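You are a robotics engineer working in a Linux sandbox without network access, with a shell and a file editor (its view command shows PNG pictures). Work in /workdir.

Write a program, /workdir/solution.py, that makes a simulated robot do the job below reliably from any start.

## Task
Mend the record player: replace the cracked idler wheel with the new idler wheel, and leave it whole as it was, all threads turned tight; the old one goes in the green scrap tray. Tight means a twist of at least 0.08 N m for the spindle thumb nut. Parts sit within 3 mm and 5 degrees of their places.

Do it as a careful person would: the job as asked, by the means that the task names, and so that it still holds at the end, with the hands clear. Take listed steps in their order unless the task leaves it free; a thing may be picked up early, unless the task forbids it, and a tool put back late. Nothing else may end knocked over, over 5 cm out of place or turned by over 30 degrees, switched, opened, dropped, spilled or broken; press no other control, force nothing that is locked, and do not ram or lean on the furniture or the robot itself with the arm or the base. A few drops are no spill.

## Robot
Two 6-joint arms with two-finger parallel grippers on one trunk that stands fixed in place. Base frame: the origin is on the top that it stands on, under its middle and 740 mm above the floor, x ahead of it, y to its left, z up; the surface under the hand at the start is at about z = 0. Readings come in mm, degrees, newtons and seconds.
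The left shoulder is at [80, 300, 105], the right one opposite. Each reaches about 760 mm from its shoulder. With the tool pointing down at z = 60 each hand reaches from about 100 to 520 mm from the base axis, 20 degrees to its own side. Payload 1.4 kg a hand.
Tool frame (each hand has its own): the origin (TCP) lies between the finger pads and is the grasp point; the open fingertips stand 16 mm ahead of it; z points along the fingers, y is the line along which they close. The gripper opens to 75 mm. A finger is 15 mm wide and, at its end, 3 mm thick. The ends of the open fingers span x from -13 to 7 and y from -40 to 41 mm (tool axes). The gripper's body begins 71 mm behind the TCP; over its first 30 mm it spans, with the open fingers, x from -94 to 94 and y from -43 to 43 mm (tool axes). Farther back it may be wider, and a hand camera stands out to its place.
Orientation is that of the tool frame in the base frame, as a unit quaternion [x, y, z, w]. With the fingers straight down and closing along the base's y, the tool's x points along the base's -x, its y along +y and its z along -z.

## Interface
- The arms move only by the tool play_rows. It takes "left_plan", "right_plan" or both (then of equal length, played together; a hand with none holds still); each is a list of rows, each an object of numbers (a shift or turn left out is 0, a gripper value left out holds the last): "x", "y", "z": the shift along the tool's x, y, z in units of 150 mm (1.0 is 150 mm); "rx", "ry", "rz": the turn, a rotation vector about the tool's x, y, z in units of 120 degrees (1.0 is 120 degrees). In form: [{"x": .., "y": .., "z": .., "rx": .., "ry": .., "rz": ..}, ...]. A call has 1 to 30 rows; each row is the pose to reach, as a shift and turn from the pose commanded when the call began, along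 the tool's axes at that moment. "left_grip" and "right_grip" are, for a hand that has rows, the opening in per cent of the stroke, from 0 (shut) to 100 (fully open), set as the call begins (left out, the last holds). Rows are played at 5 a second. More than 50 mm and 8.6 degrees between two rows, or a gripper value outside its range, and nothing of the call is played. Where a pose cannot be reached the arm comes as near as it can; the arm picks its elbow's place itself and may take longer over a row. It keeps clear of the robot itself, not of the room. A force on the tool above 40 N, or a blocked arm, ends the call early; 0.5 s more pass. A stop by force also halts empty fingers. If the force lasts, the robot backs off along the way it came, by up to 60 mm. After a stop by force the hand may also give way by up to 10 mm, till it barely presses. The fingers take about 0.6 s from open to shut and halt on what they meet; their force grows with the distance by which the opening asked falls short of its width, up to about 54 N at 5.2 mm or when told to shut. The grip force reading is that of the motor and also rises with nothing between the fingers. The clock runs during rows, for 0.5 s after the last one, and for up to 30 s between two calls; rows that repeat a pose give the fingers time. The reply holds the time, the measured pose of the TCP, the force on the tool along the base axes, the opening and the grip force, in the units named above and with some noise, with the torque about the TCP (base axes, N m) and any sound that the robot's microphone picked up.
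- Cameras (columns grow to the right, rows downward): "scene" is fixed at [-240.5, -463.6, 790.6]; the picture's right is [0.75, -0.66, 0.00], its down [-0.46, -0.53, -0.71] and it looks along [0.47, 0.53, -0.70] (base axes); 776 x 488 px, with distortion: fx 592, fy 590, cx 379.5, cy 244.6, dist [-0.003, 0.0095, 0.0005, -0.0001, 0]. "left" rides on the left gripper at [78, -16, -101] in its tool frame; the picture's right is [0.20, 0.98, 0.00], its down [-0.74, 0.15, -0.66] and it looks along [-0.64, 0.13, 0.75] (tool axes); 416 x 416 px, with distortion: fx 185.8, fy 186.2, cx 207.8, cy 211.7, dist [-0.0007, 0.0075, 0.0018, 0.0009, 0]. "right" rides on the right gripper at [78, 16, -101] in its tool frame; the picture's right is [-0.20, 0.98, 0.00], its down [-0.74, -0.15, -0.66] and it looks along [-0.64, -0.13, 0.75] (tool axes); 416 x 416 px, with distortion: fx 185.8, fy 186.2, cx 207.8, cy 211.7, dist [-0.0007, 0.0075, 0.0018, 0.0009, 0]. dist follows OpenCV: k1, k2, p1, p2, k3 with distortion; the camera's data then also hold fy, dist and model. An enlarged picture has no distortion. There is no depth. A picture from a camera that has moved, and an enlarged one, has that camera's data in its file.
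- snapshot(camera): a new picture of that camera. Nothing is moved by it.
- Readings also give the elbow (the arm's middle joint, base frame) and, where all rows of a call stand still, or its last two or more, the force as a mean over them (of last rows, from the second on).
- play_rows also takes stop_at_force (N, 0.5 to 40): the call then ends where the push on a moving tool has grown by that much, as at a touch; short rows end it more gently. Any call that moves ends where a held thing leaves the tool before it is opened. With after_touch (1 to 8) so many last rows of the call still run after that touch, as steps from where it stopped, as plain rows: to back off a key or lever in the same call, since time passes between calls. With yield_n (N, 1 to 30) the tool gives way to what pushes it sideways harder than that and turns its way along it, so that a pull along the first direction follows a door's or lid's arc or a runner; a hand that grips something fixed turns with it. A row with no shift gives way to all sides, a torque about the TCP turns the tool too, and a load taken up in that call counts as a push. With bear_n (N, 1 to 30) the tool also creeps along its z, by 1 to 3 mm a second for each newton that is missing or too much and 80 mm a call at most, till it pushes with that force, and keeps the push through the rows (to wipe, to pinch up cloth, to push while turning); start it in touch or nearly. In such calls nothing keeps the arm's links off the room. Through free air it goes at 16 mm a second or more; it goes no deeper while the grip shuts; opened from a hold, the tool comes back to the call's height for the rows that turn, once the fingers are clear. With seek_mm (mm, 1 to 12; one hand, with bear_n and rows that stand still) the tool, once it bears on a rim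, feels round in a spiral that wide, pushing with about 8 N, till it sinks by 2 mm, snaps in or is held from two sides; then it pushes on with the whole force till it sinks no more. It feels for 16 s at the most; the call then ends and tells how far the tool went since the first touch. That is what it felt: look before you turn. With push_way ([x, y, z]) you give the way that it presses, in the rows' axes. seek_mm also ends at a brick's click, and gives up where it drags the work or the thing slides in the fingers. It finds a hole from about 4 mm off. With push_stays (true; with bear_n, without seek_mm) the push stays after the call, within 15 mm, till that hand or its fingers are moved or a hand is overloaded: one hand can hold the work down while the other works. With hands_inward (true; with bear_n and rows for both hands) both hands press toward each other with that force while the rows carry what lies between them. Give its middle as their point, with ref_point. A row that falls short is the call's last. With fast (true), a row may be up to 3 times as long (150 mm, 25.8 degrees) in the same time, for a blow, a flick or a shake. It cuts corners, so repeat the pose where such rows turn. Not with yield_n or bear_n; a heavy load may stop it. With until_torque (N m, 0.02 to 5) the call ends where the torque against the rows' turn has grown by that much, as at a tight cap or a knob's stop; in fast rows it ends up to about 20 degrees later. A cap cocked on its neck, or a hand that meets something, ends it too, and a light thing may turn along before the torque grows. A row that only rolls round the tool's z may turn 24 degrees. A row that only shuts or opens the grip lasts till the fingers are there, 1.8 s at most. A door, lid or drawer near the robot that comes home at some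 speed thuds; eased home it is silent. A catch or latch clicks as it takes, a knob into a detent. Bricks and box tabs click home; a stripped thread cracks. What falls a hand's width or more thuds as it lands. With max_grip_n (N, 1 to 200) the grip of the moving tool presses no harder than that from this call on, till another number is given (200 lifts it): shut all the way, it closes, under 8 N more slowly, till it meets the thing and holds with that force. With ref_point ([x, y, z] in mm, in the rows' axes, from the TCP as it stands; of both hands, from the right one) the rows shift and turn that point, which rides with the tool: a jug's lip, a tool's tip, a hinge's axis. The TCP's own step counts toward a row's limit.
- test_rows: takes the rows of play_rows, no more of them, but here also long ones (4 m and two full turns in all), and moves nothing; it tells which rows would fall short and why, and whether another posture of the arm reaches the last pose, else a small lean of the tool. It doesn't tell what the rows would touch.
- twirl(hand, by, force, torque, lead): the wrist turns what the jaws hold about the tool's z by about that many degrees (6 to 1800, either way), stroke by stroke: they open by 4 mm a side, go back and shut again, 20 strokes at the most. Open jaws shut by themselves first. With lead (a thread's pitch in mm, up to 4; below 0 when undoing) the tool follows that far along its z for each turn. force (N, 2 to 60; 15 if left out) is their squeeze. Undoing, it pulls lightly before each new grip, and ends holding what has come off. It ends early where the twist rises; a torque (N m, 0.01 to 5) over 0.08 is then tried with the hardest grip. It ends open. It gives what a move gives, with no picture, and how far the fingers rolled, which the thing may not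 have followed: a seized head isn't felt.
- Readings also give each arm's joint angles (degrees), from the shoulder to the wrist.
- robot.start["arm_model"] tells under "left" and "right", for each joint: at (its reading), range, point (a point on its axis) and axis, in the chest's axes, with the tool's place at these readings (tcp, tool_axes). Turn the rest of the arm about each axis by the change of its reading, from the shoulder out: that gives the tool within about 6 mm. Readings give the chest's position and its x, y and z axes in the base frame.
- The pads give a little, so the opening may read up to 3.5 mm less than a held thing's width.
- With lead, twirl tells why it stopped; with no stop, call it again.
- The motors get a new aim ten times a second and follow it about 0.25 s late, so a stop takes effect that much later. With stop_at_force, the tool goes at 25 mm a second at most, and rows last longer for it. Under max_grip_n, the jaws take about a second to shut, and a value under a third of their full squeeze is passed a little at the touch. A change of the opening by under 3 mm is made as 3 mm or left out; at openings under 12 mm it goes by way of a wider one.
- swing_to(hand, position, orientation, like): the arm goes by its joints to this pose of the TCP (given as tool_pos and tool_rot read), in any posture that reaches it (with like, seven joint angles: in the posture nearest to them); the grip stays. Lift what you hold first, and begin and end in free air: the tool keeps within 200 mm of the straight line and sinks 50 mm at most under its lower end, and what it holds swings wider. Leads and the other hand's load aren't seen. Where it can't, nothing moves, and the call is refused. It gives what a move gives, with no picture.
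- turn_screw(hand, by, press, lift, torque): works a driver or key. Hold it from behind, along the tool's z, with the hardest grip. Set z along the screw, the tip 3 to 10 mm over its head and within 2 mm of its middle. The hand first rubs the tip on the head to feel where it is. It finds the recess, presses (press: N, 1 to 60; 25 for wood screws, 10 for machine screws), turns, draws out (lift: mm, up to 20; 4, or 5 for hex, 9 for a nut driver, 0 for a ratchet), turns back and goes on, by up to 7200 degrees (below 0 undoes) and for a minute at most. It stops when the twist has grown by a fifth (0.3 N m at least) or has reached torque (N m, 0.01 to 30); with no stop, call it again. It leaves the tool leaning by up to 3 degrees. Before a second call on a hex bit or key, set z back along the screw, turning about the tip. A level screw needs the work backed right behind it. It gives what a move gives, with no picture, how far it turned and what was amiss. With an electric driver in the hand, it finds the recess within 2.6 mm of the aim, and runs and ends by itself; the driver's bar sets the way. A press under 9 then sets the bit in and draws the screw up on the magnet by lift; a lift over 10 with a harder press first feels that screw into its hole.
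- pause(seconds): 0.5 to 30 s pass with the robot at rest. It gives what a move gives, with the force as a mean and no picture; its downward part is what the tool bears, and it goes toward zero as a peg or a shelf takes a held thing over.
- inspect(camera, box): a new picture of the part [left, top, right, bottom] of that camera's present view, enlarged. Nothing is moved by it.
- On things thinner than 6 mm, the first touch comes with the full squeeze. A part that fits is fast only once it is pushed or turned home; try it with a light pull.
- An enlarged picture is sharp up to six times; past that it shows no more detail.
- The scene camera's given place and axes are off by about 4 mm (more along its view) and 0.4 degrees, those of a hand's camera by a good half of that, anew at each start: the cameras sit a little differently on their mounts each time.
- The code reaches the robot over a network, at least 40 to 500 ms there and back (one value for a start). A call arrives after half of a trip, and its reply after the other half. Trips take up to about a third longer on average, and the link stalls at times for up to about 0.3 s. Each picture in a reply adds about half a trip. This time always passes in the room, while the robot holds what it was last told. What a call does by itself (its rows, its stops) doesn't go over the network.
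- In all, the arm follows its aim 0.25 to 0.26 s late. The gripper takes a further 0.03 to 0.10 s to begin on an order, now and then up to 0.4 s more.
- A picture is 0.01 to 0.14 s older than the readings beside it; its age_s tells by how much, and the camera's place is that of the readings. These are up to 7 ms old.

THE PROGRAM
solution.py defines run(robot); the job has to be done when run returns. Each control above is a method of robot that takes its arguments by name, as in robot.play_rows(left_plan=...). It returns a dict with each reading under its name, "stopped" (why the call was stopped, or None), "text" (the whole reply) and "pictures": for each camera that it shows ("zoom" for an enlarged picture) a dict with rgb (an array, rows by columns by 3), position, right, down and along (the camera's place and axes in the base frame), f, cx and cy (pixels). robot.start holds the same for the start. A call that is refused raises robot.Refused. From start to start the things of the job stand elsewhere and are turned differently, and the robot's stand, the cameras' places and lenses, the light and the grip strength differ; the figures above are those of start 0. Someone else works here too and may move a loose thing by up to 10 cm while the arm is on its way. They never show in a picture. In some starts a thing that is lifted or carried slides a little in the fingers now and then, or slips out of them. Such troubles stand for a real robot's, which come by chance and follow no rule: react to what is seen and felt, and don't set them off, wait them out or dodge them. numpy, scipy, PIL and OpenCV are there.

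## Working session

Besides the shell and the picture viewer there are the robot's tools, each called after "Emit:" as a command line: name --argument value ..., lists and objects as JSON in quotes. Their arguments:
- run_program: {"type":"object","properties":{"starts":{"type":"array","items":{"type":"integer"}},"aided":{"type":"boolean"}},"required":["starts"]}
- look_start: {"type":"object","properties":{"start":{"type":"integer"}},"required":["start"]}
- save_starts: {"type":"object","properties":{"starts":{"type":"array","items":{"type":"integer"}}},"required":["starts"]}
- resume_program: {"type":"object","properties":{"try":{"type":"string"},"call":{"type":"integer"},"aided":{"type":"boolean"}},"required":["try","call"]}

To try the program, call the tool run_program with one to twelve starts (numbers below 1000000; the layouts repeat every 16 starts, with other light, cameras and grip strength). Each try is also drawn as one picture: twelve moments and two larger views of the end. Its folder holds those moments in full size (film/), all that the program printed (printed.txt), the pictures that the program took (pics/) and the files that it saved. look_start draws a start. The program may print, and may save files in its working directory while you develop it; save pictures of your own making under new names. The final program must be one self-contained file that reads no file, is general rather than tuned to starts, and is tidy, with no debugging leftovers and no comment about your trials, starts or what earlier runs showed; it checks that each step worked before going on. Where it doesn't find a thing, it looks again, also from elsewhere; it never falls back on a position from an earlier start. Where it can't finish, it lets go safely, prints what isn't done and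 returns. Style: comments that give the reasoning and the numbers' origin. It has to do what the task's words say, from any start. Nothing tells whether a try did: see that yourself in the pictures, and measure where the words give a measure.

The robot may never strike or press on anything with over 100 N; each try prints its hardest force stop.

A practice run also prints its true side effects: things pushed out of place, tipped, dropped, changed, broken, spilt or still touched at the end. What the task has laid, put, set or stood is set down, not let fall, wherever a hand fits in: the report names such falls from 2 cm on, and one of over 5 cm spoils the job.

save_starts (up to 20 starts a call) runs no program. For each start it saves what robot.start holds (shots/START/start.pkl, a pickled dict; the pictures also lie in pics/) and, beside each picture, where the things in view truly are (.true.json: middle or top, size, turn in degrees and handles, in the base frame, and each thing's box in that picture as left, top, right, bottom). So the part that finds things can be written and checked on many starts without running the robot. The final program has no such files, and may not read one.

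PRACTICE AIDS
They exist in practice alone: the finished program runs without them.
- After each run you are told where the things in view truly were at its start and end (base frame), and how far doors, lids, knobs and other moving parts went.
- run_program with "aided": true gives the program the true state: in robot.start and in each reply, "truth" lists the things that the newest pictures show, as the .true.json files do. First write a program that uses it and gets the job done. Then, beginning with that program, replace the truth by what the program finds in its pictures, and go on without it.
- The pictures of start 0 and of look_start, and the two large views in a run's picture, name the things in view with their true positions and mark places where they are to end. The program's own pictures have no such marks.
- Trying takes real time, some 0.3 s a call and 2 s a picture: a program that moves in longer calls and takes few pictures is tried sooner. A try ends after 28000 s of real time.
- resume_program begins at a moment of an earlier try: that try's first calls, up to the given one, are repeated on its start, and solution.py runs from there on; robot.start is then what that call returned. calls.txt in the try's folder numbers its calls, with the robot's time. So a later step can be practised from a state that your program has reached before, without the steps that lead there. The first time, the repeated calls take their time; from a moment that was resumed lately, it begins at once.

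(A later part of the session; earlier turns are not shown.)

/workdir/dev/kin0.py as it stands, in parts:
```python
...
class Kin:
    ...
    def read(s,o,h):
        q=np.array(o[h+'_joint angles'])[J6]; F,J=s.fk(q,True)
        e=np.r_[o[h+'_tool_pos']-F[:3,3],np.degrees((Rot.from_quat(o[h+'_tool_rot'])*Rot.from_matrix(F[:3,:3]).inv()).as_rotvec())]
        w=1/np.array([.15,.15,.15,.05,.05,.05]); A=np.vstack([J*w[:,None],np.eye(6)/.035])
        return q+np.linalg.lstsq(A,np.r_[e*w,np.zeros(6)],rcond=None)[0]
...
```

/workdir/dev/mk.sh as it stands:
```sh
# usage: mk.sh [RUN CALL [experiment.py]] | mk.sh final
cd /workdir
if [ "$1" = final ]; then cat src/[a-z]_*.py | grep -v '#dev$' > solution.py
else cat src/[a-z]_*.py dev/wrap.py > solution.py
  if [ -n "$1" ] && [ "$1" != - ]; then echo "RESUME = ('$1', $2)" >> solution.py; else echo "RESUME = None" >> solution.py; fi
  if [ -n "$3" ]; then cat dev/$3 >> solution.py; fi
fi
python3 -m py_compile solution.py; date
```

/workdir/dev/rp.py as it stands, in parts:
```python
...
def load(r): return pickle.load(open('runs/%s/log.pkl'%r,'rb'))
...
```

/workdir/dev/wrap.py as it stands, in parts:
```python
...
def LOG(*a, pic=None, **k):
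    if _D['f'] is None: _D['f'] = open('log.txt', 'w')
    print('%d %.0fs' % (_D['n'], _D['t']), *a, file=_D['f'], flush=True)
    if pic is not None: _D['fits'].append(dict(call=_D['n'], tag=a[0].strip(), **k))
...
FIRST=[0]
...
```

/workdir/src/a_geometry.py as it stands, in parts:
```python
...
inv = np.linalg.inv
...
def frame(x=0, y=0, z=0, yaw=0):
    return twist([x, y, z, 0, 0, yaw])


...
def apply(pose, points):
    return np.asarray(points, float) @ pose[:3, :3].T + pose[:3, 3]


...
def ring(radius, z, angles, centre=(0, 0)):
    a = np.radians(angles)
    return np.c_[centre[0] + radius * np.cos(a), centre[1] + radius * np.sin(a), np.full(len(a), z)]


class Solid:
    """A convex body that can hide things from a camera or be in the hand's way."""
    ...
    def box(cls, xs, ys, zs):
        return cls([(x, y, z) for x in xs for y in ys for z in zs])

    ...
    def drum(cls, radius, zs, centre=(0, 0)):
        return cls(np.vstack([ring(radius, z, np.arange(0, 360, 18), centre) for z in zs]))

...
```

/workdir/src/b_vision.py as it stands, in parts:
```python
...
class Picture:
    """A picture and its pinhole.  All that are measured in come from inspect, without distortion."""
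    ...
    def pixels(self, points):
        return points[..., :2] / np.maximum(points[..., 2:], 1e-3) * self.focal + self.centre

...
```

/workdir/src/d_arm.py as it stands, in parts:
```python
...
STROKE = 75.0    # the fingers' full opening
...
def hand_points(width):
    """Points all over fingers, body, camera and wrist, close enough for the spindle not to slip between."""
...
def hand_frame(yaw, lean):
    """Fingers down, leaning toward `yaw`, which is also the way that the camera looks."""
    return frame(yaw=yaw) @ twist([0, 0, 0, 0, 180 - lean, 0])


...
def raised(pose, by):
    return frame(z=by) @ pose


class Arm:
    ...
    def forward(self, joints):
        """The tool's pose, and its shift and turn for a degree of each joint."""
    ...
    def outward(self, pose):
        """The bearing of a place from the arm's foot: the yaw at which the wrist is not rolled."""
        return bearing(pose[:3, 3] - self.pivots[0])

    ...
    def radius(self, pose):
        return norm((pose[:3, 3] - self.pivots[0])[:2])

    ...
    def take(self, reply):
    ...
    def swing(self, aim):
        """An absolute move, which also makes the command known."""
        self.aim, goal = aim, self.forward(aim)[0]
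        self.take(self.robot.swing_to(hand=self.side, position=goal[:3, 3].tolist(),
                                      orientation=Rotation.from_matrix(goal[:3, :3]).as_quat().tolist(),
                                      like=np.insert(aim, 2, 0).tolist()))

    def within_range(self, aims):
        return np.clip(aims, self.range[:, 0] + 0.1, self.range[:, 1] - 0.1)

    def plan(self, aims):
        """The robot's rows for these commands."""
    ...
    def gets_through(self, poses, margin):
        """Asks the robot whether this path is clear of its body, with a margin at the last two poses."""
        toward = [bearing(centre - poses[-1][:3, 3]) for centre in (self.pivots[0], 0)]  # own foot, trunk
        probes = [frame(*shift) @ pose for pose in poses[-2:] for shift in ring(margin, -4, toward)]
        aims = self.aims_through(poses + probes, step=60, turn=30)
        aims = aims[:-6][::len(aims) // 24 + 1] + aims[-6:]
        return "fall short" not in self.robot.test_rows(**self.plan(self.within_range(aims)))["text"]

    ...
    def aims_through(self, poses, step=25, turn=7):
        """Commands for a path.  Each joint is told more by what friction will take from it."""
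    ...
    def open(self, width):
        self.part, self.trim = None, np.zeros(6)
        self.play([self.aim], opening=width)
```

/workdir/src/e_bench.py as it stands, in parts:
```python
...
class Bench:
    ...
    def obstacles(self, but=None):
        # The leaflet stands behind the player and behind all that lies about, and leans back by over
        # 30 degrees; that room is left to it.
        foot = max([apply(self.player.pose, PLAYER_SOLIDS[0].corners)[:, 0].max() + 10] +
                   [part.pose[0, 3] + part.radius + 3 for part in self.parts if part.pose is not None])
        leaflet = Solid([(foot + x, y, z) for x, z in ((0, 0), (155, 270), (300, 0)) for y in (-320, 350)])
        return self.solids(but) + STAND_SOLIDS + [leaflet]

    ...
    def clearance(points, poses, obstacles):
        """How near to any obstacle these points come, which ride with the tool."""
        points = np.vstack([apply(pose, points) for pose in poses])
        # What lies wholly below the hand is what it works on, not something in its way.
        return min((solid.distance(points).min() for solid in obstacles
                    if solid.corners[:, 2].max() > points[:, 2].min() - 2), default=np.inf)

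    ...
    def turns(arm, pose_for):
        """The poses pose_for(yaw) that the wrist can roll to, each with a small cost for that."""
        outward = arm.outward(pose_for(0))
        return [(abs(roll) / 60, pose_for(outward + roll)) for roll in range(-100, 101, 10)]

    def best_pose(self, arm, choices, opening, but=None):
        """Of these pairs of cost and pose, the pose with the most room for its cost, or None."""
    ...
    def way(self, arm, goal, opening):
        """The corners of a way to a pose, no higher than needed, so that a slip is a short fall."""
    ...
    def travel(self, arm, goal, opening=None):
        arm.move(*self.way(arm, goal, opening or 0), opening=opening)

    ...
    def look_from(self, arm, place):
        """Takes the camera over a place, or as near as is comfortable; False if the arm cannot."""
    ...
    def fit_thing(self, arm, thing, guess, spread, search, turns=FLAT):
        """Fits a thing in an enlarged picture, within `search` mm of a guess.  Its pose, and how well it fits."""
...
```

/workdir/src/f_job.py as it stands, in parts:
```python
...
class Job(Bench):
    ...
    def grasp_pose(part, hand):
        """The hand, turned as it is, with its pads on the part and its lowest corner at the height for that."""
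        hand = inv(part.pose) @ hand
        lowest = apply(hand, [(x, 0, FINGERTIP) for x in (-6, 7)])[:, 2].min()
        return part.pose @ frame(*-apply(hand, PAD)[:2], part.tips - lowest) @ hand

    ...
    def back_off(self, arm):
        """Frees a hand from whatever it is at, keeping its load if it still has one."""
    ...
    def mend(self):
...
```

Emit:
run_program --starts '[141,125,102,126,148,144]' --aided true

```text
start 141: the program ran to its end; ended at 182 s after 164 calls; force stops 0; side effects: none; picture: runs/050_start141/film.png
truly, at the start (base frame, mm): portable record player middle [214.0, 34.0, 56.0], turned -87.0 degrees; new idler wheel middle [135.0, -194.0, 5.0], turned -125.0 degrees; turntable platter middle [216.0, 66.0, 82.0], turned -87.0 degrees; spindle thumb nut middle [216.0, 66.0, 108.0], turned -87.0 degrees; scrap top [263.0, -175.0, 4.0], turned -90.0 degrees; tent card middle [428.0, -400.0, 25.0], turned -90.0 degrees; green scrap tray middle [263.0, -175.0, 11.0], turned -90.0 degrees; finished oil lamp middle [448.0, -520.0, 111.0], turned -120.0 degrees; shade ring middle [208.0, -390.0, 5.0], turned -70.0 degrees; leaflet middle [495.0, -19.0, 133.0], turned -82.0 degrees; china lamp font middle [178.0, -580.0, 48.0], turned -90.0 degrees; lamp burner middle [81.0, -446.0, 20.0], turned 50.0 degrees
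truly, at the end (base frame, mm): portable record player middle [214.0, 34.0, 56.0], turned -87.0 degrees; new idler wheel middle [159.0, -211.0, 5.0], turned -129.0 degrees; turntable platter middle [216.0, 66.0, 82.0], turned -87.0 degrees; spindle thumb nut middle [216.0, 66.0, 108.0], turned -87.0 degrees; scrap top [262.0, -174.0, 4.0], turned -90.0 degrees; green scrap tray middle [262.0, -174.0, 11.0], turned -90.0 degrees; shade ring middle [208.0, -390.0, 5.0], turned -70.0 degrees; lamp burner middle [81.0, -446.0, 20.0], turned 50.0 degrees; leaflet middle [495.0, -19.0, 133.0], turned -82.0 degrees; tent card middle [428.0, -400.0, 25.0], turned -90.0 degrees; china lamp font middle [178.0, -580.0, 48.0], turned -90.0 degrees; finished oil lamp middle [448.0, -520.0, 111.0], turned -120.0 degrees
e 1774, in _run
    job.persist(lay(place),arm)
    ~~~~~~~~~~~^^^^^^^^^^^^^^^^
  File "solution.py", line 1663, in persist
    raise Trouble(reason)
<run_path>.Trouble: the new wheel is out of reach

start 125: the program ran to its end; ended at 353 s after 258 calls; force stops 0; side effects: rp scrap is still touched; picture: runs/050_start125/film.png
truly, at the start (base frame, mm): portable record player middle [214.0, 34.0, 56.0], turned -87.0 degrees; new idler wheel middle [135.0, -194.0, 5.0], turned -125.0 degrees; turntable platter middle [216.0, 66.0, 82.0], turned -87.0 degrees; spindle thumb nut middle [216.0, 66.0, 108.0], turned -87.0 degrees; scrap top [263.0, -175.0, 4.0], turned -90.0 degrees; tent card middle [428.0, -400.0, 25.0], turned -90.0 degrees; green scrap tray middle [263.0, -175.0, 11.0], turned -90.0 degrees; finished oil lamp middle [448.0, -520.0, 111.0], turned -120.0 degrees; shade ring middle [208.0, -390.0, 5.0], turned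 -70.0 degrees; leaflet middle [495.0, -19.0, 133.0], turned -82.0 degrees; china lamp font middle [178.0, -580.0, 48.0], turned -90.0 degrees; lamp burner middle [81.0, -446.0, 20.0], turned 50.0 degrees
truly, at the end (base frame, mm): portable record player middle [214.0, 34.0, 56.0], turned -87.0 degrees; new idler wheel middle [158.0, -213.0, 5.0], turned -149.0 degrees; turntable platter middle [216.0, 66.0, 82.0], turned -87.0 degrees; spindle thumb nut middle [216.0, 66.0, 108.0], turned -87.0 degrees; scrap top [259.0, -141.0, 4.0], turned -89.0 degrees; green scrap tray middle [259.0, -141.0, 11.0], turned -89.0 degrees; shade ring middle [208.0, -390.0, 5.0], turned -70.0 degrees; lamp burner middle [81.0, -446.0, 20.0], turned 50.0 degrees; tent card middle [428.0, -400.0, 25.0], turned -90.0 degrees; china lamp font middle [178.0, -580.0, 48.0], turned -90.0 degrees; leaflet middle [495.0, -19.0, 133.0], turned -82.0 degrees; finished oil lamp middle [448.0, -520.0, 111.0], turned -120.0 degrees
n _run
    job.persist(lay(place),arm)
    ~~~~~~~~~~~^^^^^^^^^^^^^^^^
  File "solution.py", line 1663, in persist
    raise Trouble(reason)
<run_path>.Trouble: the hand does not get to the new wheel

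start 102: the program ran to its end; ended at 555 s after 451 calls; force stops 0; side effects: rp scrap is still touched; picture: runs/050_start102/film.png
truly, at the start (base frame, mm): portable record player middle [270.0, 41.0, 56.0], turned -77.0 degrees; new idler wheel middle [157.0, -227.0, 5.0], turned -75.0 degrees; turntable platter middle [267.0, 73.0, 82.0], turned -77.0 degrees; spindle thumb nut middle [267.0, 73.0, 108.0], turned -77.0 degrees; scrap top [263.0, -175.0, 4.0], turned -90.0 degrees; tent card middle [428.0, -400.0, 25.0], turned -90.0 degrees; green scrap tray middle [263.0, -175.0, 11.0], turned -90.0 degrees; finished oil lamp middle [448.0, -520.0, 111.0], turned -120.0 degrees; shade ring middle [208.0, -390.0, 5.0], turned -70.0 degrees; leaflet middle [517.0, 42.0, 133.0], turned -90.0 degrees
truly, at the end (base frame, mm): portable record player middle [270.0, 41.0, 56.0], turned -77.0 degrees; new idler wheel middle [159.0, -217.0, 5.0], turned 107.0 degrees; turntable platter middle [267.0, 73.0, 82.0], turned -77.0 degrees; spindle thumb nut middle [267.0, 73.0, 108.0], turned -77.0 degrees; green scrap tray middle [248.0, -154.0, 11.0], turned -95.0 degrees; shade ring middle [205.0, -397.0, 5.0], turned -70.0 degrees; tent card middle [428.0, -400.0, 25.0], turned -90.0 degrees; leaflet middle [517.0, 42.0, 133.0], turned -90.0 degrees; finished oil lamp middle [448.0, -520.0, 111.0], turned -120.0 degrees
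n _run
    job.persist(lay(place),arm)
    ~~~~~~~~~~~^^^^^^^^^^^^^^^^
  File "solution.py", line 1663, in persist
    raise Trouble(reason)
<run_path>.Trouble: the hand does not get to the new wheel

start 126: the program ran to its end; ended at 75 s after 72 calls; force stops 0; side effects: rp idler is still touched; picture: runs/050_start126/film.png
truly, at the start (base frame, mm): portable record player middle [235.0, 74.0, 56.0], turned -59.0 degrees; new idler wheel middle [109.0, -171.0, 5.0], turned -93.0 degrees; turntable platter middle [222.0, 103.0, 82.0], turned -59.0 degrees; spindle thumb nut middle [222.0, 103.0, 108.0], turned -59.0 degrees; scrap top [263.0, -175.0, 4.0], turned -90.0 degrees; tent card middle [428.0, -400.0, 25.0], turned -90.0 degrees; green scrap tray middle [263.0, -175.0, 11.0], turned -90.0 degrees; finished oil lamp middle [448.0, -520.0, 111.0], turned -120.0 degrees; shade ring middle [208.0, -390.0, 5.0], turned -70.0 degrees; leaflet middle [507.0, 21.0, 133.0], turned -90.0 degrees; china lamp font middle [178.0, -580.0, 48.0], turned -90.0 degrees; lamp burner middle [81.0, -446.0, 20.0], turned 50.0 degrees
truly, at the end (base frame, mm): portable record player middle [235.0, 74.0, 56.0], turned -59.0 degrees; new idler wheel middle [110.0, -170.0, 22.0], turned -92.0 degrees; turntable platter middle [222.0, 103.0, 82.0], turned -59.0 degrees; spindle thumb nut middle [222.0, 103.0, 108.0], turned -59.0 degrees; scrap top [263.0, -175.0, 4.0], turned -90.0 degrees; green scrap tray middle [263.0, -175.0, 11.0], turned -90.0 degrees; shade ring middle [208.0, -390.0, 5.0], turned -70.0 degrees; leaflet middle [507.0, 21.0, 133.0], turned -90.0 degrees; tent card middle [428.0, -400.0, 25.0], turned -90.0 degrees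; china lamp font middle [178.0, -580.0, 48.0], turned -90.0 degrees
solution.py", line 1340, in load_at
    return frame(*place, yaw - heading) @ inv(arm.hold)
                         ~~~~^~~~~~~~~
TypeError: unsupported operand type(s) for -: 'NoneType' and 'float'

start 148: the program ran to its end; ended at 355 s after 384 calls; force stops 0; side effects: rp scrap is still touched; picture: runs/050_start148/film.png
truly, at the start (base frame, mm): portable record player middle [249.0, 72.0, 56.0], turned -103.0 degrees; new idler wheel middle [152.0, -244.0, 5.0], turned -78.0 degrees; turntable platter middle [260.0, 103.0, 82.0], turned -103.0 degrees; spindle thumb nut middle [260.0, 103.0, 108.0], turned -103.0 degrees; scrap top [263.0, -175.0, 4.0], turned -90.0 degrees; tent card middle [428.0, -400.0, 25.0], turned -90.0 degrees; green scrap tray middle [263.0, -175.0, 11.0], turned -90.0 degrees; finished oil lamp middle [448.0, -520.0, 111.0], turned -120.0 degrees; shade ring middle [208.0, -390.0, 5.0], turned -70.0 degrees; leaflet middle [501.0, -5.0, 133.0], turned -91.0 degrees; china lamp font middle [178.0, -580.0, 48.0], turned -90.0 degrees; lamp burner middle [81.0, -446.0, 20.0], turned 50.0 degrees
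truly, at the end (base frame, mm): portable record player middle [249.0, 72.0, 56.0], turned -103.0 degrees; new idler wheel middle [144.0, -217.0, 5.0], turned -102.0 degrees; turntable platter middle [260.0, 103.0, 82.0], turned -103.0 degrees; scrap top [259.0, -131.0, 4.0], turned -91.0 degrees; green scrap tray middle [259.0, -131.0, 11.0], turned -91.0 degrees; shade ring middle [208.0, -390.0, 5.0], turned -70.0 degrees; lamp burner middle [81.0, -446.0, 20.0], turned 50.0 degrees; china lamp font middle [178.0, -580.0, 48.0], turned -90.0 degrees; leaflet middle [501.0, -5.0, 133.0], turned -91.0 degrees; finished oil lamp middle [448.0, -520.0, 111.0], turned -120.0 degrees
n _run
    job.persist(lay(place),arm)
    ~~~~~~~~~~~^^^^^^^^^^^^^^^^
  File "solution.py", line 1663, in persist
    raise Trouble(reason)
<run_path>.Trouble: the hand does not get to the new wheel

start 144: the program ran to its end; ended at 444 s after 465 calls; force stops 0; side effects: none; picture: runs/050_start144/film.png
truly, at the start (base frame, mm): portable record player middle [259.0, 67.0, 56.0], turned -96.0 degrees; new idler wheel middle [135.0, -215.0, 5.0], turned -92.0 degrees; turntable platter middle [266.0, 98.0, 82.0], turned -96.0 degrees; spindle thumb nut middle [266.0, 98.0, 108.0], turned -96.0 degrees; scrap top [263.0, -175.0, 4.0], turned -90.0 degrees; tent card middle [428.0, -400.0, 25.0], turned -90.0 degrees; green scrap tray middle [263.0, -175.0, 11.0], turned -90.0 degrees; finished oil lamp middle [448.0, -520.0, 111.0], turned -120.0 degrees; shade ring middle [208.0, -390.0, 5.0], turned -70.0 degrees; leaflet middle [521.0, 51.0, 133.0], turned -92.0 degrees
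truly, at the end (base frame, mm): portable record player middle [259.0, 67.0, 56.0], turned -96.0 degrees; new idler wheel middle [159.0, -215.0, 5.0], turned 72.0 degrees; turntable platter middle [266.0, 98.0, 82.0], turned -96.0 degrees; spindle thumb nut middle [266.0, 98.0, 108.0], turned -96.0 degrees; scrap top [244.0, -158.0, 4.0], turned -92.0 degrees; shade ring middle [208.0, -390.0, 5.0], turned -70.0 degrees; green scrap tray middle [244.0, -158.0, 11.0], turned -92.0 degrees; tent card middle [428.0, -400.0, 25.0], turned -90.0 degrees; finished oil lamp middle [448.0, -520.0, 111.0], turned -120.0 degrees; leaflet middle [521.0, 51.0, 133.0], turned -92.0 degrees
done
```

```bash
cd /workdir; for r in runs/050*; do echo "== $r"; grep "LAID\|FETCHED\|truth\|found new\|SETBACK\|!! [ps][lw]\|Error\|Trouble\|turn.*slope [23]" $r/log.txt | cut -c1-130 | head -30; done
```

```text
== runs/050_start102
38 60s   found new wheel [ 144.11 -229.57    0.  ] slope 0.0
71 97s   found new wheel [ 139.12 -133.67    0.  ] slope 0.0
85 120s !! play_rows ["right hand out of reach, approached as far as the arm can: row 16 (row 16: the arm would meet the robot's b
85 120s SETBACK the arm's own body is in its way
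91 129s SETBACK the new wheel slipped out of the fingers
92 130s !! swing_to ['stopped (right hand): the held thing left the tool; the commanded pose is now the measured one']
99 138s   found new wheel [ 147.81 -214.83    0.  ] slope 0.0
127 174s   found new wheel [ 140.33 -135.14    0.  ] slope 0.0
139 195s !! play_rows ["right hand out of reach, approached as far as the arm can: row 16 (row 16: the arm would meet the robot's 
139 195s SETBACK the arm's own body is in its way
155 215s   found new wheel [ 148.14 -216.99    0.  ] slope 0.0
158 215s   turn -30 slope 36 room -0.3 10
170 230s SETBACK the hand does not get to the new wheel
178 240s   found new wheel [ 148.04 -218.19    0.  ] slope 0.0
184 240s   turn -89 slope 36 room -0.6 3
196 258s   turn -39 slope 36 room 6.3 10
203 270s LAID [ 130. -270.    0.]
205 274s   truth [([140.0, -269.0, 5.0], 0)]
209 276s   found new wheel [ 126.07 -270.78    0.  ] slope 0.0
215 276s   turn -39 slope 30 room -8.6 10
227 296s   turn -100 slope 30 room 0.6 10
238 312s   found new wheel [ 140.21 -132.75    0.  ] slope 0.0
256 339s !! play_rows ["right hand out of reach, approached as far as the arm can: row 17 (row 17: the arm would meet the robot's 
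256 339s SETBACK the arm's own body is in its way
268 355s FETCHED
270 358s   truth [([159.0, -217.0, 5.0], 0)]
274 362s   found new wheel [ 145.85 -218.21    0.  ] slope 0.0
277 362s   turn -40 slope 36 room -0.6 10
289 377s SETBACK the hand does not get to the new wheel
297 387s   found new wheel [ 145.51 -218.83    0.  ] slope 0.0
== runs/050_start125
33 55s   found new wheel [ 124.45 -198.34    0.  ] slope 0.0
57 87s   found new wheel [ 161.83 -148.79    0.  ] slope 0.0
60 94s SETBACK the new wheel is not where it was
68 103s   found new wheel [ 124.15 -183.      0.  ] slope 0.0
90 136s   found new wheel [ 145.74 -216.34    0.  ] slope 0.0
92 136s   turn -50 slope 36 room -0.4 10
104 152s SETBACK the hand does not get to the new wheel
112 164s   found new wheel [ 145.85 -217.61    0.  ] slope 0.0
114 164s   turn -40 slope 36 room -0.6 10
126 181s SETBACK the hand does not get to the new wheel
134 192s   found new wheel [ 145.11 -218.38    0.  ] slope 0.0
136 192s   turn -50 slope 36 room -0.1 10
148 209s SETBACK the hand does not get to the new wheel
156 221s   found new wheel [ 144.76 -217.83    0.  ] slope 0.0
158 221s   turn -50 slope 36 room -0.4 10
170 237s SETBACK the hand does not get to the new wheel
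178 249s   found new wheel [ 145.39 -217.86    0.  ] slope 0.0
180 249s   turn -50 slope 36 room -0.3 10
192 266s SETBACK the hand does not get to the new wheel
200 277s   found new wheel [ 145.14 -217.85    0.  ] slope 0.0
202 277s   turn -50 slope 36 room -0.0 10
214 294s SETBACK the hand does not get to the new wheel
222 306s   found new wheel [ 145.48 -217.8     0.  ] slope 0.0
224 306s   turn -50 slope 36 room -0.4 10
236 323s SETBACK the hand does not get to the new wheel
244 335s   found new wheel [ 145.49 -217.86    0.  ] slope 0.0
246 335s   turn -50 slope 36 room -0.4 10
258 352s SETBACK the hand does not get to the new wheel
    raise Trouble(reason)
<run_path>.Trouble: the hand does not get to the new wheel
== runs/050_start126
33 52s   found new wheel [ 123.7  -175.97    0.  ] slope 0.0
TypeError: unsupported operand type(s) for -: 'NoneType' and 'float'
== runs/050_start141
33 52s   found new wheel [ 123.65 -199.4     0.  ] slope 0.0
57 81s   found new wheel [ 157.62 -148.39    0.  ] slope 0.0
58 81s   turn 32 slope 20 room 6.5 10
69 95s   turn 54 slope 20 room 11.2 10
80 109s   found new wheel [ 148.66 -218.34    0.  ] slope 0.0
82 109s   turn -40 slope 36 room -0.6 10
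94 124s SETBACK the hand does not get to the new wheel
102 136s   found new wheel [ 147.33 -217.08    0.  ] slope 0.0
104 136s SETBACK the new wheel is out of reach
112 143s   found new wheel [ 147.57 -217.29    0.  ] slope 0.0
114 143s SETBACK the new wheel is out of reach
122 150s   found new wheel [ 148.08 -218.15    0.  ] slope 0.0
124 150s SETBACK the new wheel is out of reach
132 158s   found new wheel [ 148.05 -217.77    0.  ] slope 0.0
134 158s SETBACK the new wheel is out of reach
142 165s   found new wheel [ 147.78 -218.25    0.  ] slope 0.0
144 165s SETBACK the new wheel is out of reach
152 172s   found new wheel [ 147.72 -217.58    0.  ] slope 0.0
154 172s SETBACK the new wheel is out of reach
162 180s   found new wheel [ 147.23 -216.86    0.  ] slope 0.0
164 180s SETBACK the new wheel is out of reach
    raise Trouble(reason)
<run_path>.Trouble: the new wheel is out of reach
== runs/050_start144
38 56s   found new wheel [ 121.25 -220.93    0.  ] slope 0.0
69 86s   found new wheel [ 151.15 -129.24    0.  ] slope 0.0
93 116s   found new wheel [ 146.46 -217.75    0.  ] slope 0.0
97 116s SETBACK the new wheel is out of reach
105 122s   found new wheel [ 147.77 -218.82    0.  ] slope 0.0
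109 122s SETBACK the new wheel is out of reach
117 129s   found new wheel [ 147.25 -217.94    0.  ] slope 0.0
121 129s   turn -99 slope 36 room 0.2 3
122 135s !! play_rows ["right hand out of reach, approached as far as the arm can: row 21 (row 21: the arm would meet the robot's 
122 135s SETBACK the arm's own body is in its way
130 145s   found new wheel [ 146.96 -218.      0.  ] slope 0.0
134 145s SETBACK the new wheel is out of reach
142 152s   found new wheel [ 147.38 -217.46    0.  ] slope 0.0
146 152s   turn -99 slope 36 room -0.4 3
156 167s   turn -39 slope 36 room 6.7 10
163 177s LAID [ 130. -270.    0.]
165 181s   truth [([148.0, -264.0, 5.0], 0)]
169 183s   found new wheel [ 129.53 -271.3     0.  ] slope 0.0
176 183s   turn -39 slope 35 room -6.9 10
188 201s   turn -70 slope 35 room 0.1 10
199 216s   found new wheel [ 152.4  -125.63    0.  ] slope 0.0
217 240s FETCHED
219 243s   truth [([163.0, -211.0, 5.0], 0)]
223 245s   found new wheel [ 148.68 -217.77    0.  ] slope 0.0
226 245s   turn -40 slope 36 room -0.5 10
238 258s SETBACK the hand does not get to the new wheel
246 268s   found new wheel [ 148.68 -217.59    0.  ] slope 0.0
249 268s   turn -40 slope 36 room -0.5 10
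261 281s SETBACK the hand does not get to the new wheel
269 290s   found new wheel [ 148.87 -217.62    0.  ] slope 0.0
== runs/050_start148
33 52s   found new wheel [ 153.64 -246.68    0.  ] slope 0.0
145 110s   found new wheel [ 154.64 -129.19    0.  ] slope 0.0
181 143s   found new wheel [ 144.8  -219.16    0.  ] slope 0.0
187 143s   turn -31 slope 36 room 0.3 10
199 160s SETBACK the hand does not get to the new wheel
207 170s   found new wheel [ 145.49 -220.12    0.  ] slope 0.0
213 170s   turn -40 slope 36 room -0.1 10
225 187s SETBACK the hand does not get to the new wheel
233 197s   found new wheel [ 145.46 -220.12    0.  ] slope 0.0
240 197s   turn -40 slope 36 room -0.1 10
252 215s SETBACK the hand does not get to the new wheel
260 225s   found new wheel [ 145.53 -220.      0.  ] slope 0.0
266 225s   turn -40 slope 36 room -0.1 10
278 242s SETBACK the hand does not get to the new wheel
286 252s   found new wheel [ 145.53 -219.78    0.  ] slope 0.0
292 252s   turn -40 slope 36 room -0.1 10
304 270s SETBACK the hand does not get to the new wheel
312 280s   found new wheel [ 145.17 -220.11    0.  ] slope 0.0
319 280s   turn -40 slope 36 room -0.5 10
331 298s SETBACK the hand does not get to the new wheel
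339 308s   found new wheel [ 145.37 -219.85    0.  ] slope 0.0
346 308s   turn -40 slope 36 room -0.3 10
358 326s SETBACK the hand does not get to the new wheel
366 336s   found new wheel [ 145.62 -220.06    0.  ] slope 0.0
372 336s   turn -40 slope 36 room 0.1 10
384 354s SETBACK the hand does not get to the new wheel
    raise Trouble(reason)
<run_path>.Trouble: the hand does not get to the new wheel
```

```bash
cd /workdir; grep "CHECKPOINT 6" runs/049_start141/log.txt; cat > dev/x16.py <<'E'
def EXPERIMENT(job,tag):
    r=job.robot.pause(seconds=0.5)
    for arm in job.arms.values():
        arm.take(r); arm.swing(arm.joints)
    FIRST[0]=tag; job.mend()
E
N=$(grep "CHECKPOINT 6" runs/049_start141/log.txt | cut -d' ' -f1); sh dev/mk.sh 049_start141 $N x16.py
```

```text
191 276s === CHECKPOINT 6
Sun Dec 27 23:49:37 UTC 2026
```

Emit:
resume_program --try "045_start141" --call 308

```text
start 141: the program ran to its end; ended at 479 s after 157 calls; force stops 0; side effects: none; picture: runs/051_start141/film.png
truly, at the start (base frame, mm): portable record player middle [214.0, 34.0, 56.0], turned -87.0 degrees; new idler wheel middle [135.0, -194.0, 5.0], turned -125.0 degrees; turntable platter middle [216.0, 66.0, 82.0], turned -87.0 degrees; spindle thumb nut middle [216.0, 66.0, 108.0], turned -87.0 degrees; scrap top [263.0, -175.0, 4.0], turned -90.0 degrees; tent card middle [428.0, -400.0, 25.0], turned -90.0 degrees; green scrap tray middle [263.0, -175.0, 11.0], turned -90.0 degrees; finished oil lamp middle [448.0, -520.0, 111.0], turned -120.0 degrees; shade ring middle [208.0, -390.0, 5.0], turned -70.0 degrees; leaflet middle [495.0, -19.0, 133.0], turned -82.0 degrees; china lamp font middle [178.0, -580.0, 48.0], turned -90.0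 degrees; lamp burner middle [81.0, -446.0, 20.0], turned 50.0 degrees
truly, at the end (base frame, mm): portable record player middle [214.0, 34.0, 56.0], turned -87.0 degrees; new idler wheel middle [130.0, -270.0, 5.0], turned -139.0 degrees; turntable platter middle [220.0, 255.0, 20.0], turned -37.0 degrees; idler clip middle [175.0, 99.0, 63.0], turned -123.0 degrees; spindle thumb nut middle [284.0, 349.0, 6.0], turned -4.0 degrees; cracked idler wheel middle [255.0, -178.0, 9.0], turned -145.0 degrees; scrap top [263.0, -175.0, 4.0], turned -90.0 degrees; shade ring middle [208.0, -390.0, 5.0], turned -70.0 degrees; green scrap tray middle [263.0, -175.0, 11.0], turned -90.0 degrees; tent card middle [428.0, -400.0, 25.0], turned -90.0 degrees; lamp burner middle [81.0, -446.0, 20.0], turned 50.0 degrees; finished oil lamp middle [448.0, -520.0, 111.0], turned -120.0 degrees; china lamp font middle [178.0, -580.0, 48.0], turned -90.0 degrees; leaflet middle [495.0, -19.0, 133.0], turned -82.0 degrees
Stopped, since the new wheel is out of reach.  Not done: fit the new wheel; fit the idler clip; fit the platter; screw the thumb nut tight; take the hands clear.
```

```bash
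cd /workdir; r=$(ls -d runs/051*); awk '/CHECKPOINT 6/,/CHECKPOINT 7/' $r/log.txt | grep "turn \|found\|SETBACK\|!!\|reach\|shut\|Error" | cut -c1-170 | head -40
```

```text
196 374s   turn 0 slope 0 room 12.0 10
199 377s   found new wheel [ 118.64 -272.83    0.  ] slope 0.0
211 377s SETBACK the new wheel is out of reach
216 388s   turn 0 slope 0 room 12.0 10
219 390s   found new wheel [ 118.56 -273.47    0.  ] slope 0.0
231 390s SETBACK the new wheel is out of reach
236 400s   turn 0 slope 0 room 12.0 10
239 401s   found new wheel [ 117.63 -273.86    0.  ] slope 0.0
247 401s SETBACK the new wheel is out of reach
252 410s   turn 0 slope 0 room 12.0 10
255 411s   found new wheel [ 117.96 -273.66    0.  ] slope 0.0
267 411s SETBACK the new wheel is out of reach
272 422s   turn 0 slope 0 room 12.0 10
275 423s   found new wheel [ 117.92 -273.52    0.  ] slope 0.0
287 423s SETBACK the new wheel is out of reach
292 433s   turn 0 slope 0 room 12.0 10
295 434s   found new wheel [ 117.63 -273.65    0.  ] slope 0.0
303 434s SETBACK the new wheel is out of reach
308 443s   turn 0 slope 0 room 12.0 10
315 444s   found new wheel [ 116.26 -274.1     4.04] slope 19.3
321 444s   turn -27 slope 28 room -7.9 10
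323 455s SETBACK the new wheel is not where it was
328 463s   turn 0 slope 0 room 12.0 10
331 466s   found new wheel [ 117.78 -272.34    0.  ] slope 0.0
343 466s SETBACK the new wheel is out of reach
```

```bash
cd /workdir && r=$(ls -d runs/051*); sed -n '/CHECKPOINT 6/,/SETBACK/p' $r/log.txt | cut -c1-170; python3 - <<'E'
import pickle,glob,cv2,numpy as np
L=pickle.load(open(glob.glob('runs/051*/log.pkl')[0],'rb'))
print(L['cp'][191][1]['arms']['right']['surveyed'], L['cp'][191][1]['things']['record player']['pose'][:2,3])
ims=[]
for i in range(192,200):
    if L['calls'][i][0]=='inspect':
        im=L['calls'][i][2]['pictures']['zoom']['rgb']; print(i,im.shape); ims.append(cv2.resize(im[...,::-1],(640,640)))
cv2.imwrite('m.png',np.hstack(ims[:2]))
E
```

```text
194 374s === CHECKPOINT 6
195 374s   scene new wheel [(array([ 138., -280.,    0.]), 0.83), (array([428., 105.,   0.]), 0.49), (array([ 212., -392.,    0.]), 0.48)]
196 374s   turn 0 slope 0 room 12.0 10
198 377s   find new wheel [ 137.5 -280.     0. ] [(array([ 122., -273.,    0.]), 0.62), (array([ 195., -399.,    0.]), 0.5), (array([ 250., -188.,   12.]), 0.41)]
199 377s   measure new wheel  share 1.00 [-3.86  0.42  1.11 -0.1   0.14  0.  ]
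199 377s   found new wheel [ 118.64 -272.83    0.  ] slope 0.0
211 377s SETBACK the new wheel is out of reach
[-0.73849067  0.67144729 -0.38045095  2.7778749   1.12630821 -0.10319807] [211.63450916  61.81127173]
195 (487, 776, 3)
198 (416, 416, 3)
199 (416, 416, 3)
```

View /workdir/m.png

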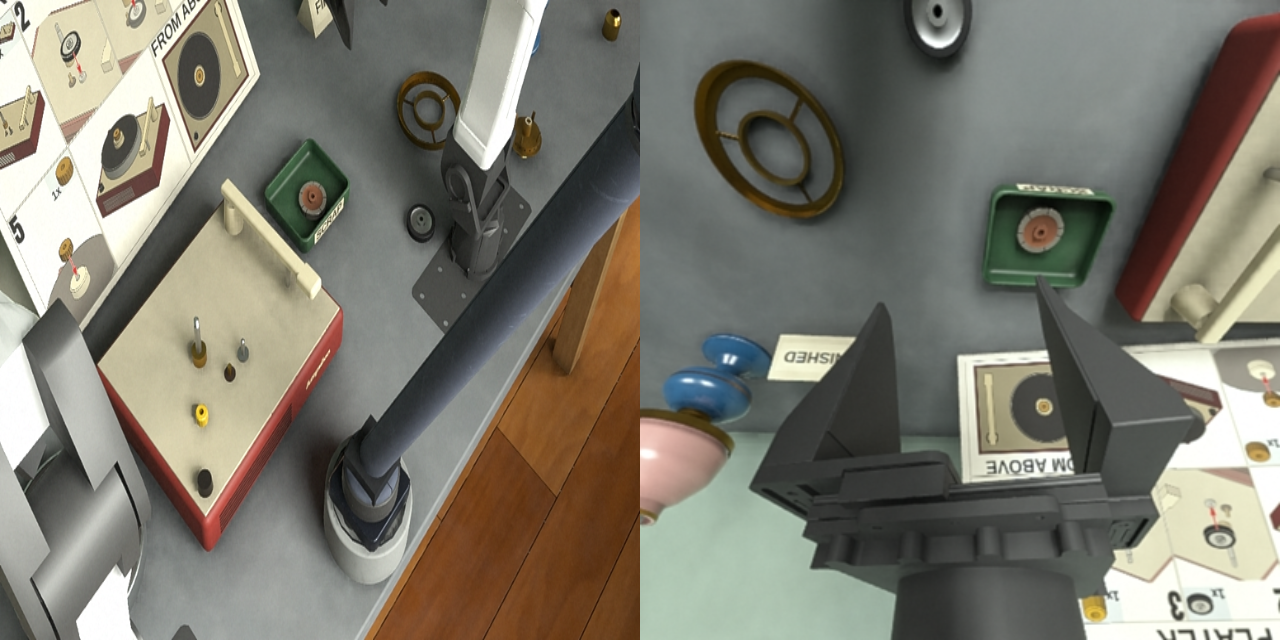

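```bash
cd /workdir && cat > dev/x16.py <<'E'
def EXPERIMENT(job,tag):
    r=job.robot.pause(seconds=0.5)
    for arm in job.arms.values():
        arm.take(r); arm.swing(arm.joints)
    arm=job.arms['right']; w=job.new_wheel; arm.offset=arm.surveyed
    # how the estimate depends on the look
    for rad,z,roll,lean in ((175,155,0,0),(175,155,-60,0),(175,155,-90,0),(175,155,90,0),(175,100,-90,0),(170,80,-30,-30),(150,70,-30,-35)):
        pose=frame(60,-300,0,23)@frame(rad,0,z)@hand_frame(roll,lean)
        try:
            if not arm.gets_through(job.way(arm,pose,STROKE),3): LOG('no way',rad,z,roll,lean); continue
            job.travel(arm,pose,STROKE)
        except Setback as e: LOG('setback',e); job.back_off(arm); continue
        p,share=job.fit_thing(arm,w,frame(124,-272,0),w.freedom,14)
        LOG('LOOK',rad,z,roll,lean,p[:3,3],'%.2f'%share)
    job.look_from(arm,np.array([130,-270,0.]))
    w.pose=frame(118.5,-273,0); pts=hand_points(w.opening); obst=job.obstacles(w)
    for lean in (-38,-30):
        for roll in (-50,-40,-30,-20):
            pose=job.grasp_pose(w,hand_frame(arm.outward(w.pose)+roll,lean))
            room=job.clearance(pts,[pose,raised(pose,25)],obst)
            poses=[*job.way(arm,raised(pose,30),w.opening),pose]
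            aims=arm.aims_through(poses,step=60,turn=30)
            t=job.robot.test_rows(**arm.plan(arm.within_range(aims[-30:])))['text']
            LOG(lean,roll,'room %.1f'%room,'read radius %.0f'%arm.radius(arm.forward(aims[-1])[0]),len(aims),t[:130])
E
sh dev/mk.sh 049_start141 191 x16.py
```

```text
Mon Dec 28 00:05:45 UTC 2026
```

Emit:
resume_program --try "045_start141" --call 308

```text
start 141: the program ran to its end; ended at 410 s after 35 calls; force stops 0; side effects: none; picture: runs/052_start141/film.png
truly, at the start (base frame, mm): portable record player middle [214.0, 34.0, 56.0], turned -87.0 degrees; new idler wheel middle [135.0, -194.0, 5.0], turned -125.0 degrees; turntable platter middle [216.0, 66.0, 82.0], turned -87.0 degrees; spindle thumb nut middle [216.0, 66.0, 108.0], turned -87.0 degrees; scrap top [263.0, -175.0, 4.0], turned -90.0 degrees; tent card middle [428.0, -400.0, 25.0], turned -90.0 degrees; green scrap tray middle [263.0, -175.0, 11.0], turned -90.0 degrees; finished oil lamp middle [448.0, -520.0, 111.0], turned -120.0 degrees; shade ring middle [208.0, -390.0, 5.0], turned -70.0 degrees; leaflet middle [495.0, -19.0, 133.0], turned -82.0 degrees; china lamp font middle [178.0, -580.0, 48.0], turned -90.0 degrees; lamp burner middle [81.0, -446.0, 20.0], turned 50.0 degrees
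truly, at the end (base frame, mm): portable record player middle [214.0, 34.0, 56.0], turned -87.0 degrees; new idler wheel middle [130.0, -270.0, 5.0], turned -139.0 degrees; turntable platter middle [220.0, 255.0, 20.0], turned -37.0 degrees; idler clip middle [175.0, 99.0, 63.0], turned -123.0 degrees; spindle thumb nut middle [284.0, 349.0, 6.0], turned -4.0 degrees; cracked idler wheel middle [255.0, -178.0, 9.0], turned -145.0 degrees; scrap top [263.0, -175.0, 4.0], turned -90.0 degrees; green scrap tray middle [263.0, -175.0, 11.0], turned -90.0 degrees; shade ring middle [208.0, -390.0, 5.0], turned -70.0 degrees; tent card middle [428.0, -400.0, 25.0], turned -90.0 degrees; lamp burner middle [81.0, -446.0, 20.0], turned 50.0 degrees; leaflet middle [495.0, -19.0, 133.0], turned -82.0 degrees; finished oil lamp middle [448.0, -520.0, 111.0], turned -120.0 degrees; china lamp font middle [178.0, -580.0, 48.0], turned -90.0 degrees
```

```bash
cd /workdir; r=$(ls -d runs/052*); grep -v measure $r/log.txt | cut -c1-220 | head -40
```

```text
197 377s LOOK 175 155 0 0 [ 117.16 -272.65    4.11] 0.94
200 380s LOOK 175 155 -60 0 [ 117.8  -273.49    4.45] 0.99
203 382s LOOK 175 155 -90 0 [ 118.61 -272.7     3.81] 0.99
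206 390s LOOK 175 155 90 0 [ 119.26 -274.11    3.56] 1.00
210 398s LOOK 175 100 -90 0 [ 119.13 -271.89    4.25] 1.00
213 402s LOOK 170 80 -30 -30 [ 116.49 -273.1     6.3 ] 0.98
216 404s LOOK 150 70 -30 -35 [ 117.78 -273.36    6.85] 0.98
217 404s   turn 0 slope 0 room 12.0 10
219 408s -38 -50 room -5.5 read radius 73 13 every row is in reach
220 408s -38 -40 room -3.2 read radius 74 13 every row is in reach
221 408s -38 -30 room -0.2 read radius 75 13 every row is in reach
222 408s -38 -20 room 1.1 read radius 75 13 right hand would fall short: row 13 (row 13: the arm would meet the robot's body; short by 27.0 mm and 2.0 degrees; no clear postu
223 408s -30 -50 room -7.0 read radius 73 12 every row is in reach
224 408s -30 -40 room -3.2 read radius 74 12 every row is in reach
225 408s -30 -30 room 2.1 read radius 75 12 right hand would fall short: row 12 (row 12: the arm would meet the robot's body; short by 27.0 mm and 2.0 degrees; no clear postu
226 408s -30 -20 room 2.3 read radius 75 12 right hand would fall short: row 11, 12 (row 11: the arm would meet the robot's body; short by 7.0 mm and 0.0 degrees; no clear po
```

```bash
cd /workdir && cat > dev/t29.py <<'E'
exec(open('/workdir/dev/rp.py').read())
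L=pickle.load(open(glob.glob('runs/051*/log.pkl')[0],'rb'))
sh=L['calls'][195][2]['pictures']['zoom']; p=Picture(sh); k=4
im=cv2.resize(sh['rgb'][...,::-1],None,fx=k,fy=k,interpolation=cv2.INTER_CUBIC)
d=np.array([8,-10,0.])
def poly(P,c): cv2.polylines(im,[((p.pixels(apply(inv(p.pose),np.array(P,float)+d))+.5)*k).round().astype(np.int32)],True,c,1)
poly(ring(20,8,range(0,360,10),(130,-270)),(0,255,0))
for z,c in ((0,(0,0,255)),(10,(0,255,255))): poly([(24,-400,z),(96,-400,z),(96,-200,z),(24,-200,z)],c)
cv2.imwrite('m.png',im[120*k:290*k,460*k:680*k])
E
python3 dev/t29.py; grep -n "plates" -B6 -A3 src/c_*.py | cut -c1-150; sed -n '/def look_from/,/return pose is not None/p' src/e_bench.py
```

```text
24-# The robot keeps clear of itself only by its readings, which can be a centimetre off.
25-# So its trunk is drawn that much too thick here.
26-STAND_SOLIDS = [
27-    Solid.drum(57, (0, 55)),    # the trunk's foot
28-    Solid.drum(45, (55, 110)),  # its turret, and the pole that leans back from there
29-    Solid(np.vstack([ring(32, z, range(0, 360, 30), (x, 0)) for x, z in ((0, 95), (-160, 548))])),
30:    *[Solid.box((15, 105), (y - 105, y + 105), (0, 15)) for y in (-300, 300)],  # the arms' plates
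31-    *[Solid.drum(30, (0, 130), (60, y)) for y in (-300, 300)],                  # and their feet
32-]
33-BENCH_LEFT = 400.0  # the bench ends flush with the left arm's plate
    def look_from(self, arm, place):
        """Takes the camera over a place, or as near as is comfortable; False if the arm cannot."""
        foot, place = arm.pivots[0, :2], arm.swung(frame(*place), 76)[:2, 3]
        radius = norm(place - foot)
        place = foot + (place - foot) * np.clip(radius, 175, 410) / radius
        lean = 15 if radius > 340 else 0  # far out, the wrist cannot hold the hand upright
        height = max(LOOK_HEIGHT, SPINDLE_TOP + 12 + arm.hold[2, 3]) if arm.part else LOOK_HEIGHT
        pose = self.best_pose(arm, self.turns(arm, lambda yaw: frame(*place, height) @ hand_frame(yaw, lean)), STROKE)
        if pose is not None:
            self.travel(arm, pose, None if arm.part else STROKE)
        return pose is not None
```

View /workdir/m.png

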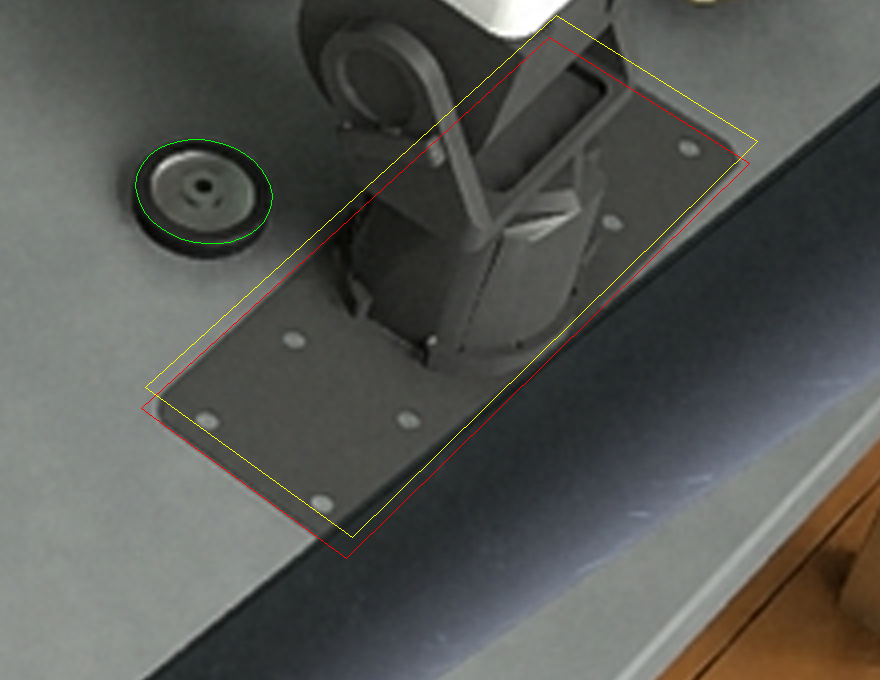

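```bash
cd /workdir && python3 - <<'E'
import glob
def sub(f,a,b):
    s=open(f).read(); assert s.count(a)==1,(f,a,s.count(a)); open(f,'w').write(s.replace(a,b))
c=glob.glob('src/c_*.py')[0]
sub(c,'''    *[Solid.box((15, 105), (y - 105, y + 105), (0, 15)) for y in (-300, 300)],  # the arms' plates
    *[Solid.drum(30, (0, 130), (60, y)) for y in (-300, 300)],                  # and their feet
''','''    *[Solid.drum(30, (0, 130), (60, y)) for y in (-300, 300)],  # the arms' feet; their plates lie flush
''')
e='src/e_bench.py'
sub(e,'''        pose = self.best_pose(arm, self.turns(arm, lambda yaw: frame(*place, height) @ hand_frame(yaw, lean)), STROKE)
''','''        choices = self.turns(arm, lambda yaw: frame(*place, height) @ hand_frame(yaw, lean))
        if radius < 105:  # the camera sees far to its sides, but hardly back toward the foot
            choices = [(cost, pose) for cost, pose in choices if abs(arm.roll(pose)) > 55]
        pose = self.best_pose(arm, choices, STROKE)
''')
E
cat > dev/x16.py <<'E'
def EXPERIMENT(job,tag):
    r=job.robot.pause(seconds=0.5)
    for arm in job.arms.values():
        arm.take(r); arm.swing(arm.joints)
    FIRST[0]=tag; job.mend()
E
sh dev/mk.sh 049_start141 191 x16.py
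```

```text
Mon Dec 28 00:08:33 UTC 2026
```

Emit:
resume_program --try "045_start141" --call 308

```text
start 141: the program ran to its end; ended at 717 s after 288 calls; force stops 0; side effects: none; picture: runs/053_start141/film.png
truly, at the start (base frame, mm): portable record player middle [214.0, 34.0, 56.0], turned -87.0 degrees; new idler wheel middle [135.0, -194.0, 5.0], turned -125.0 degrees; turntable platter middle [216.0, 66.0, 82.0], turned -87.0 degrees; spindle thumb nut middle [216.0, 66.0, 108.0], turned -87.0 degrees; scrap top [263.0, -175.0, 4.0], turned -90.0 degrees; tent card middle [428.0, -400.0, 25.0], turned -90.0 degrees; green scrap tray middle [263.0, -175.0, 11.0], turned -90.0 degrees; finished oil lamp middle [448.0, -520.0, 111.0], turned -120.0 degrees; shade ring middle [208.0, -390.0, 5.0], turned -70.0 degrees; leaflet middle [495.0, -19.0, 133.0], turned -82.0 degrees; china lamp font middle [178.0, -580.0, 48.0], turned -90.0 degrees; lamp burner middle [81.0, -446.0, 20.0], turned 50.0 degrees
truly, at the end (base frame, mm): portable record player middle [214.0, 34.0, 56.0], turned -87.0 degrees; turntable platter middle [217.0, 66.0, 82.0], turned -88.0 degrees; spindle thumb nut middle [216.0, 66.0, 108.0], turned -24.0 degrees; cracked idler wheel middle [254.0, -181.0, 9.0], turned -145.0 degrees; scrap top [262.0, -177.0, 4.0], turned -90.0 degrees; shade ring middle [209.0, -384.0, 5.0], turned -71.0 degrees; green scrap tray middle [262.0, -177.0, 11.0], turned -90.0 degrees; tent card middle [428.0, -400.0, 25.0], turned -90.0 degrees; lamp burner middle [81.0, -446.0, 20.0], turned 50.0 degrees; finished oil lamp middle [448.0, -520.0, 111.0], turned -120.0 degrees; china lamp font middle [178.0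, -580.0, 48.0], turned -90.0 degrees; leaflet middle [495.0, -19.0, 133.0], turned -82.0 degrees
The record player is mended.
```

```bash
cd /workdir; r=$(ls -d runs/053*); awk '/CHECKPOINT 6/,/CHECKPOINT 7/' $r/log.txt | grep "turn \|found\|SETBACK\|!!\|reach\|shut\|Error" | cut -c1-170 | head -40
```

```text
196 374s   turn -60 slope 0 room 11.0 10
199 378s   found new wheel [ 119.01 -273.89    0.  ] slope 0.0
205 378s   turn -38 slope 35 room -7.3 10
211 391s reach [ 2.75  0.11 -1.67 -0.04 -0.73  0.05]
213 393s reach [ 1.61  0.23 -1.38 -0.07 -0.47 -0.1 ]
215 395s reach [ 0.45  0.37 -1.18  0.01 -0.36 -0.09]
216 398s shut new wheel 38.8
219 400s   turn -90 slope 35 room 0.0 10
227 412s   turn 0 slope 0 room 12.0 10
230 416s   found new wheel [ 123.69 -137.87    0.  ] slope 0.0
231 416s   turn 33 slope 30 room 4.5 10
237 426s reach [ 0.22  0.57  0.3   0.44 -0.34 -0.06]
238 428s shut new wheel 38.8
241 430s   turn 21 slope 30 room 11.7 10
```

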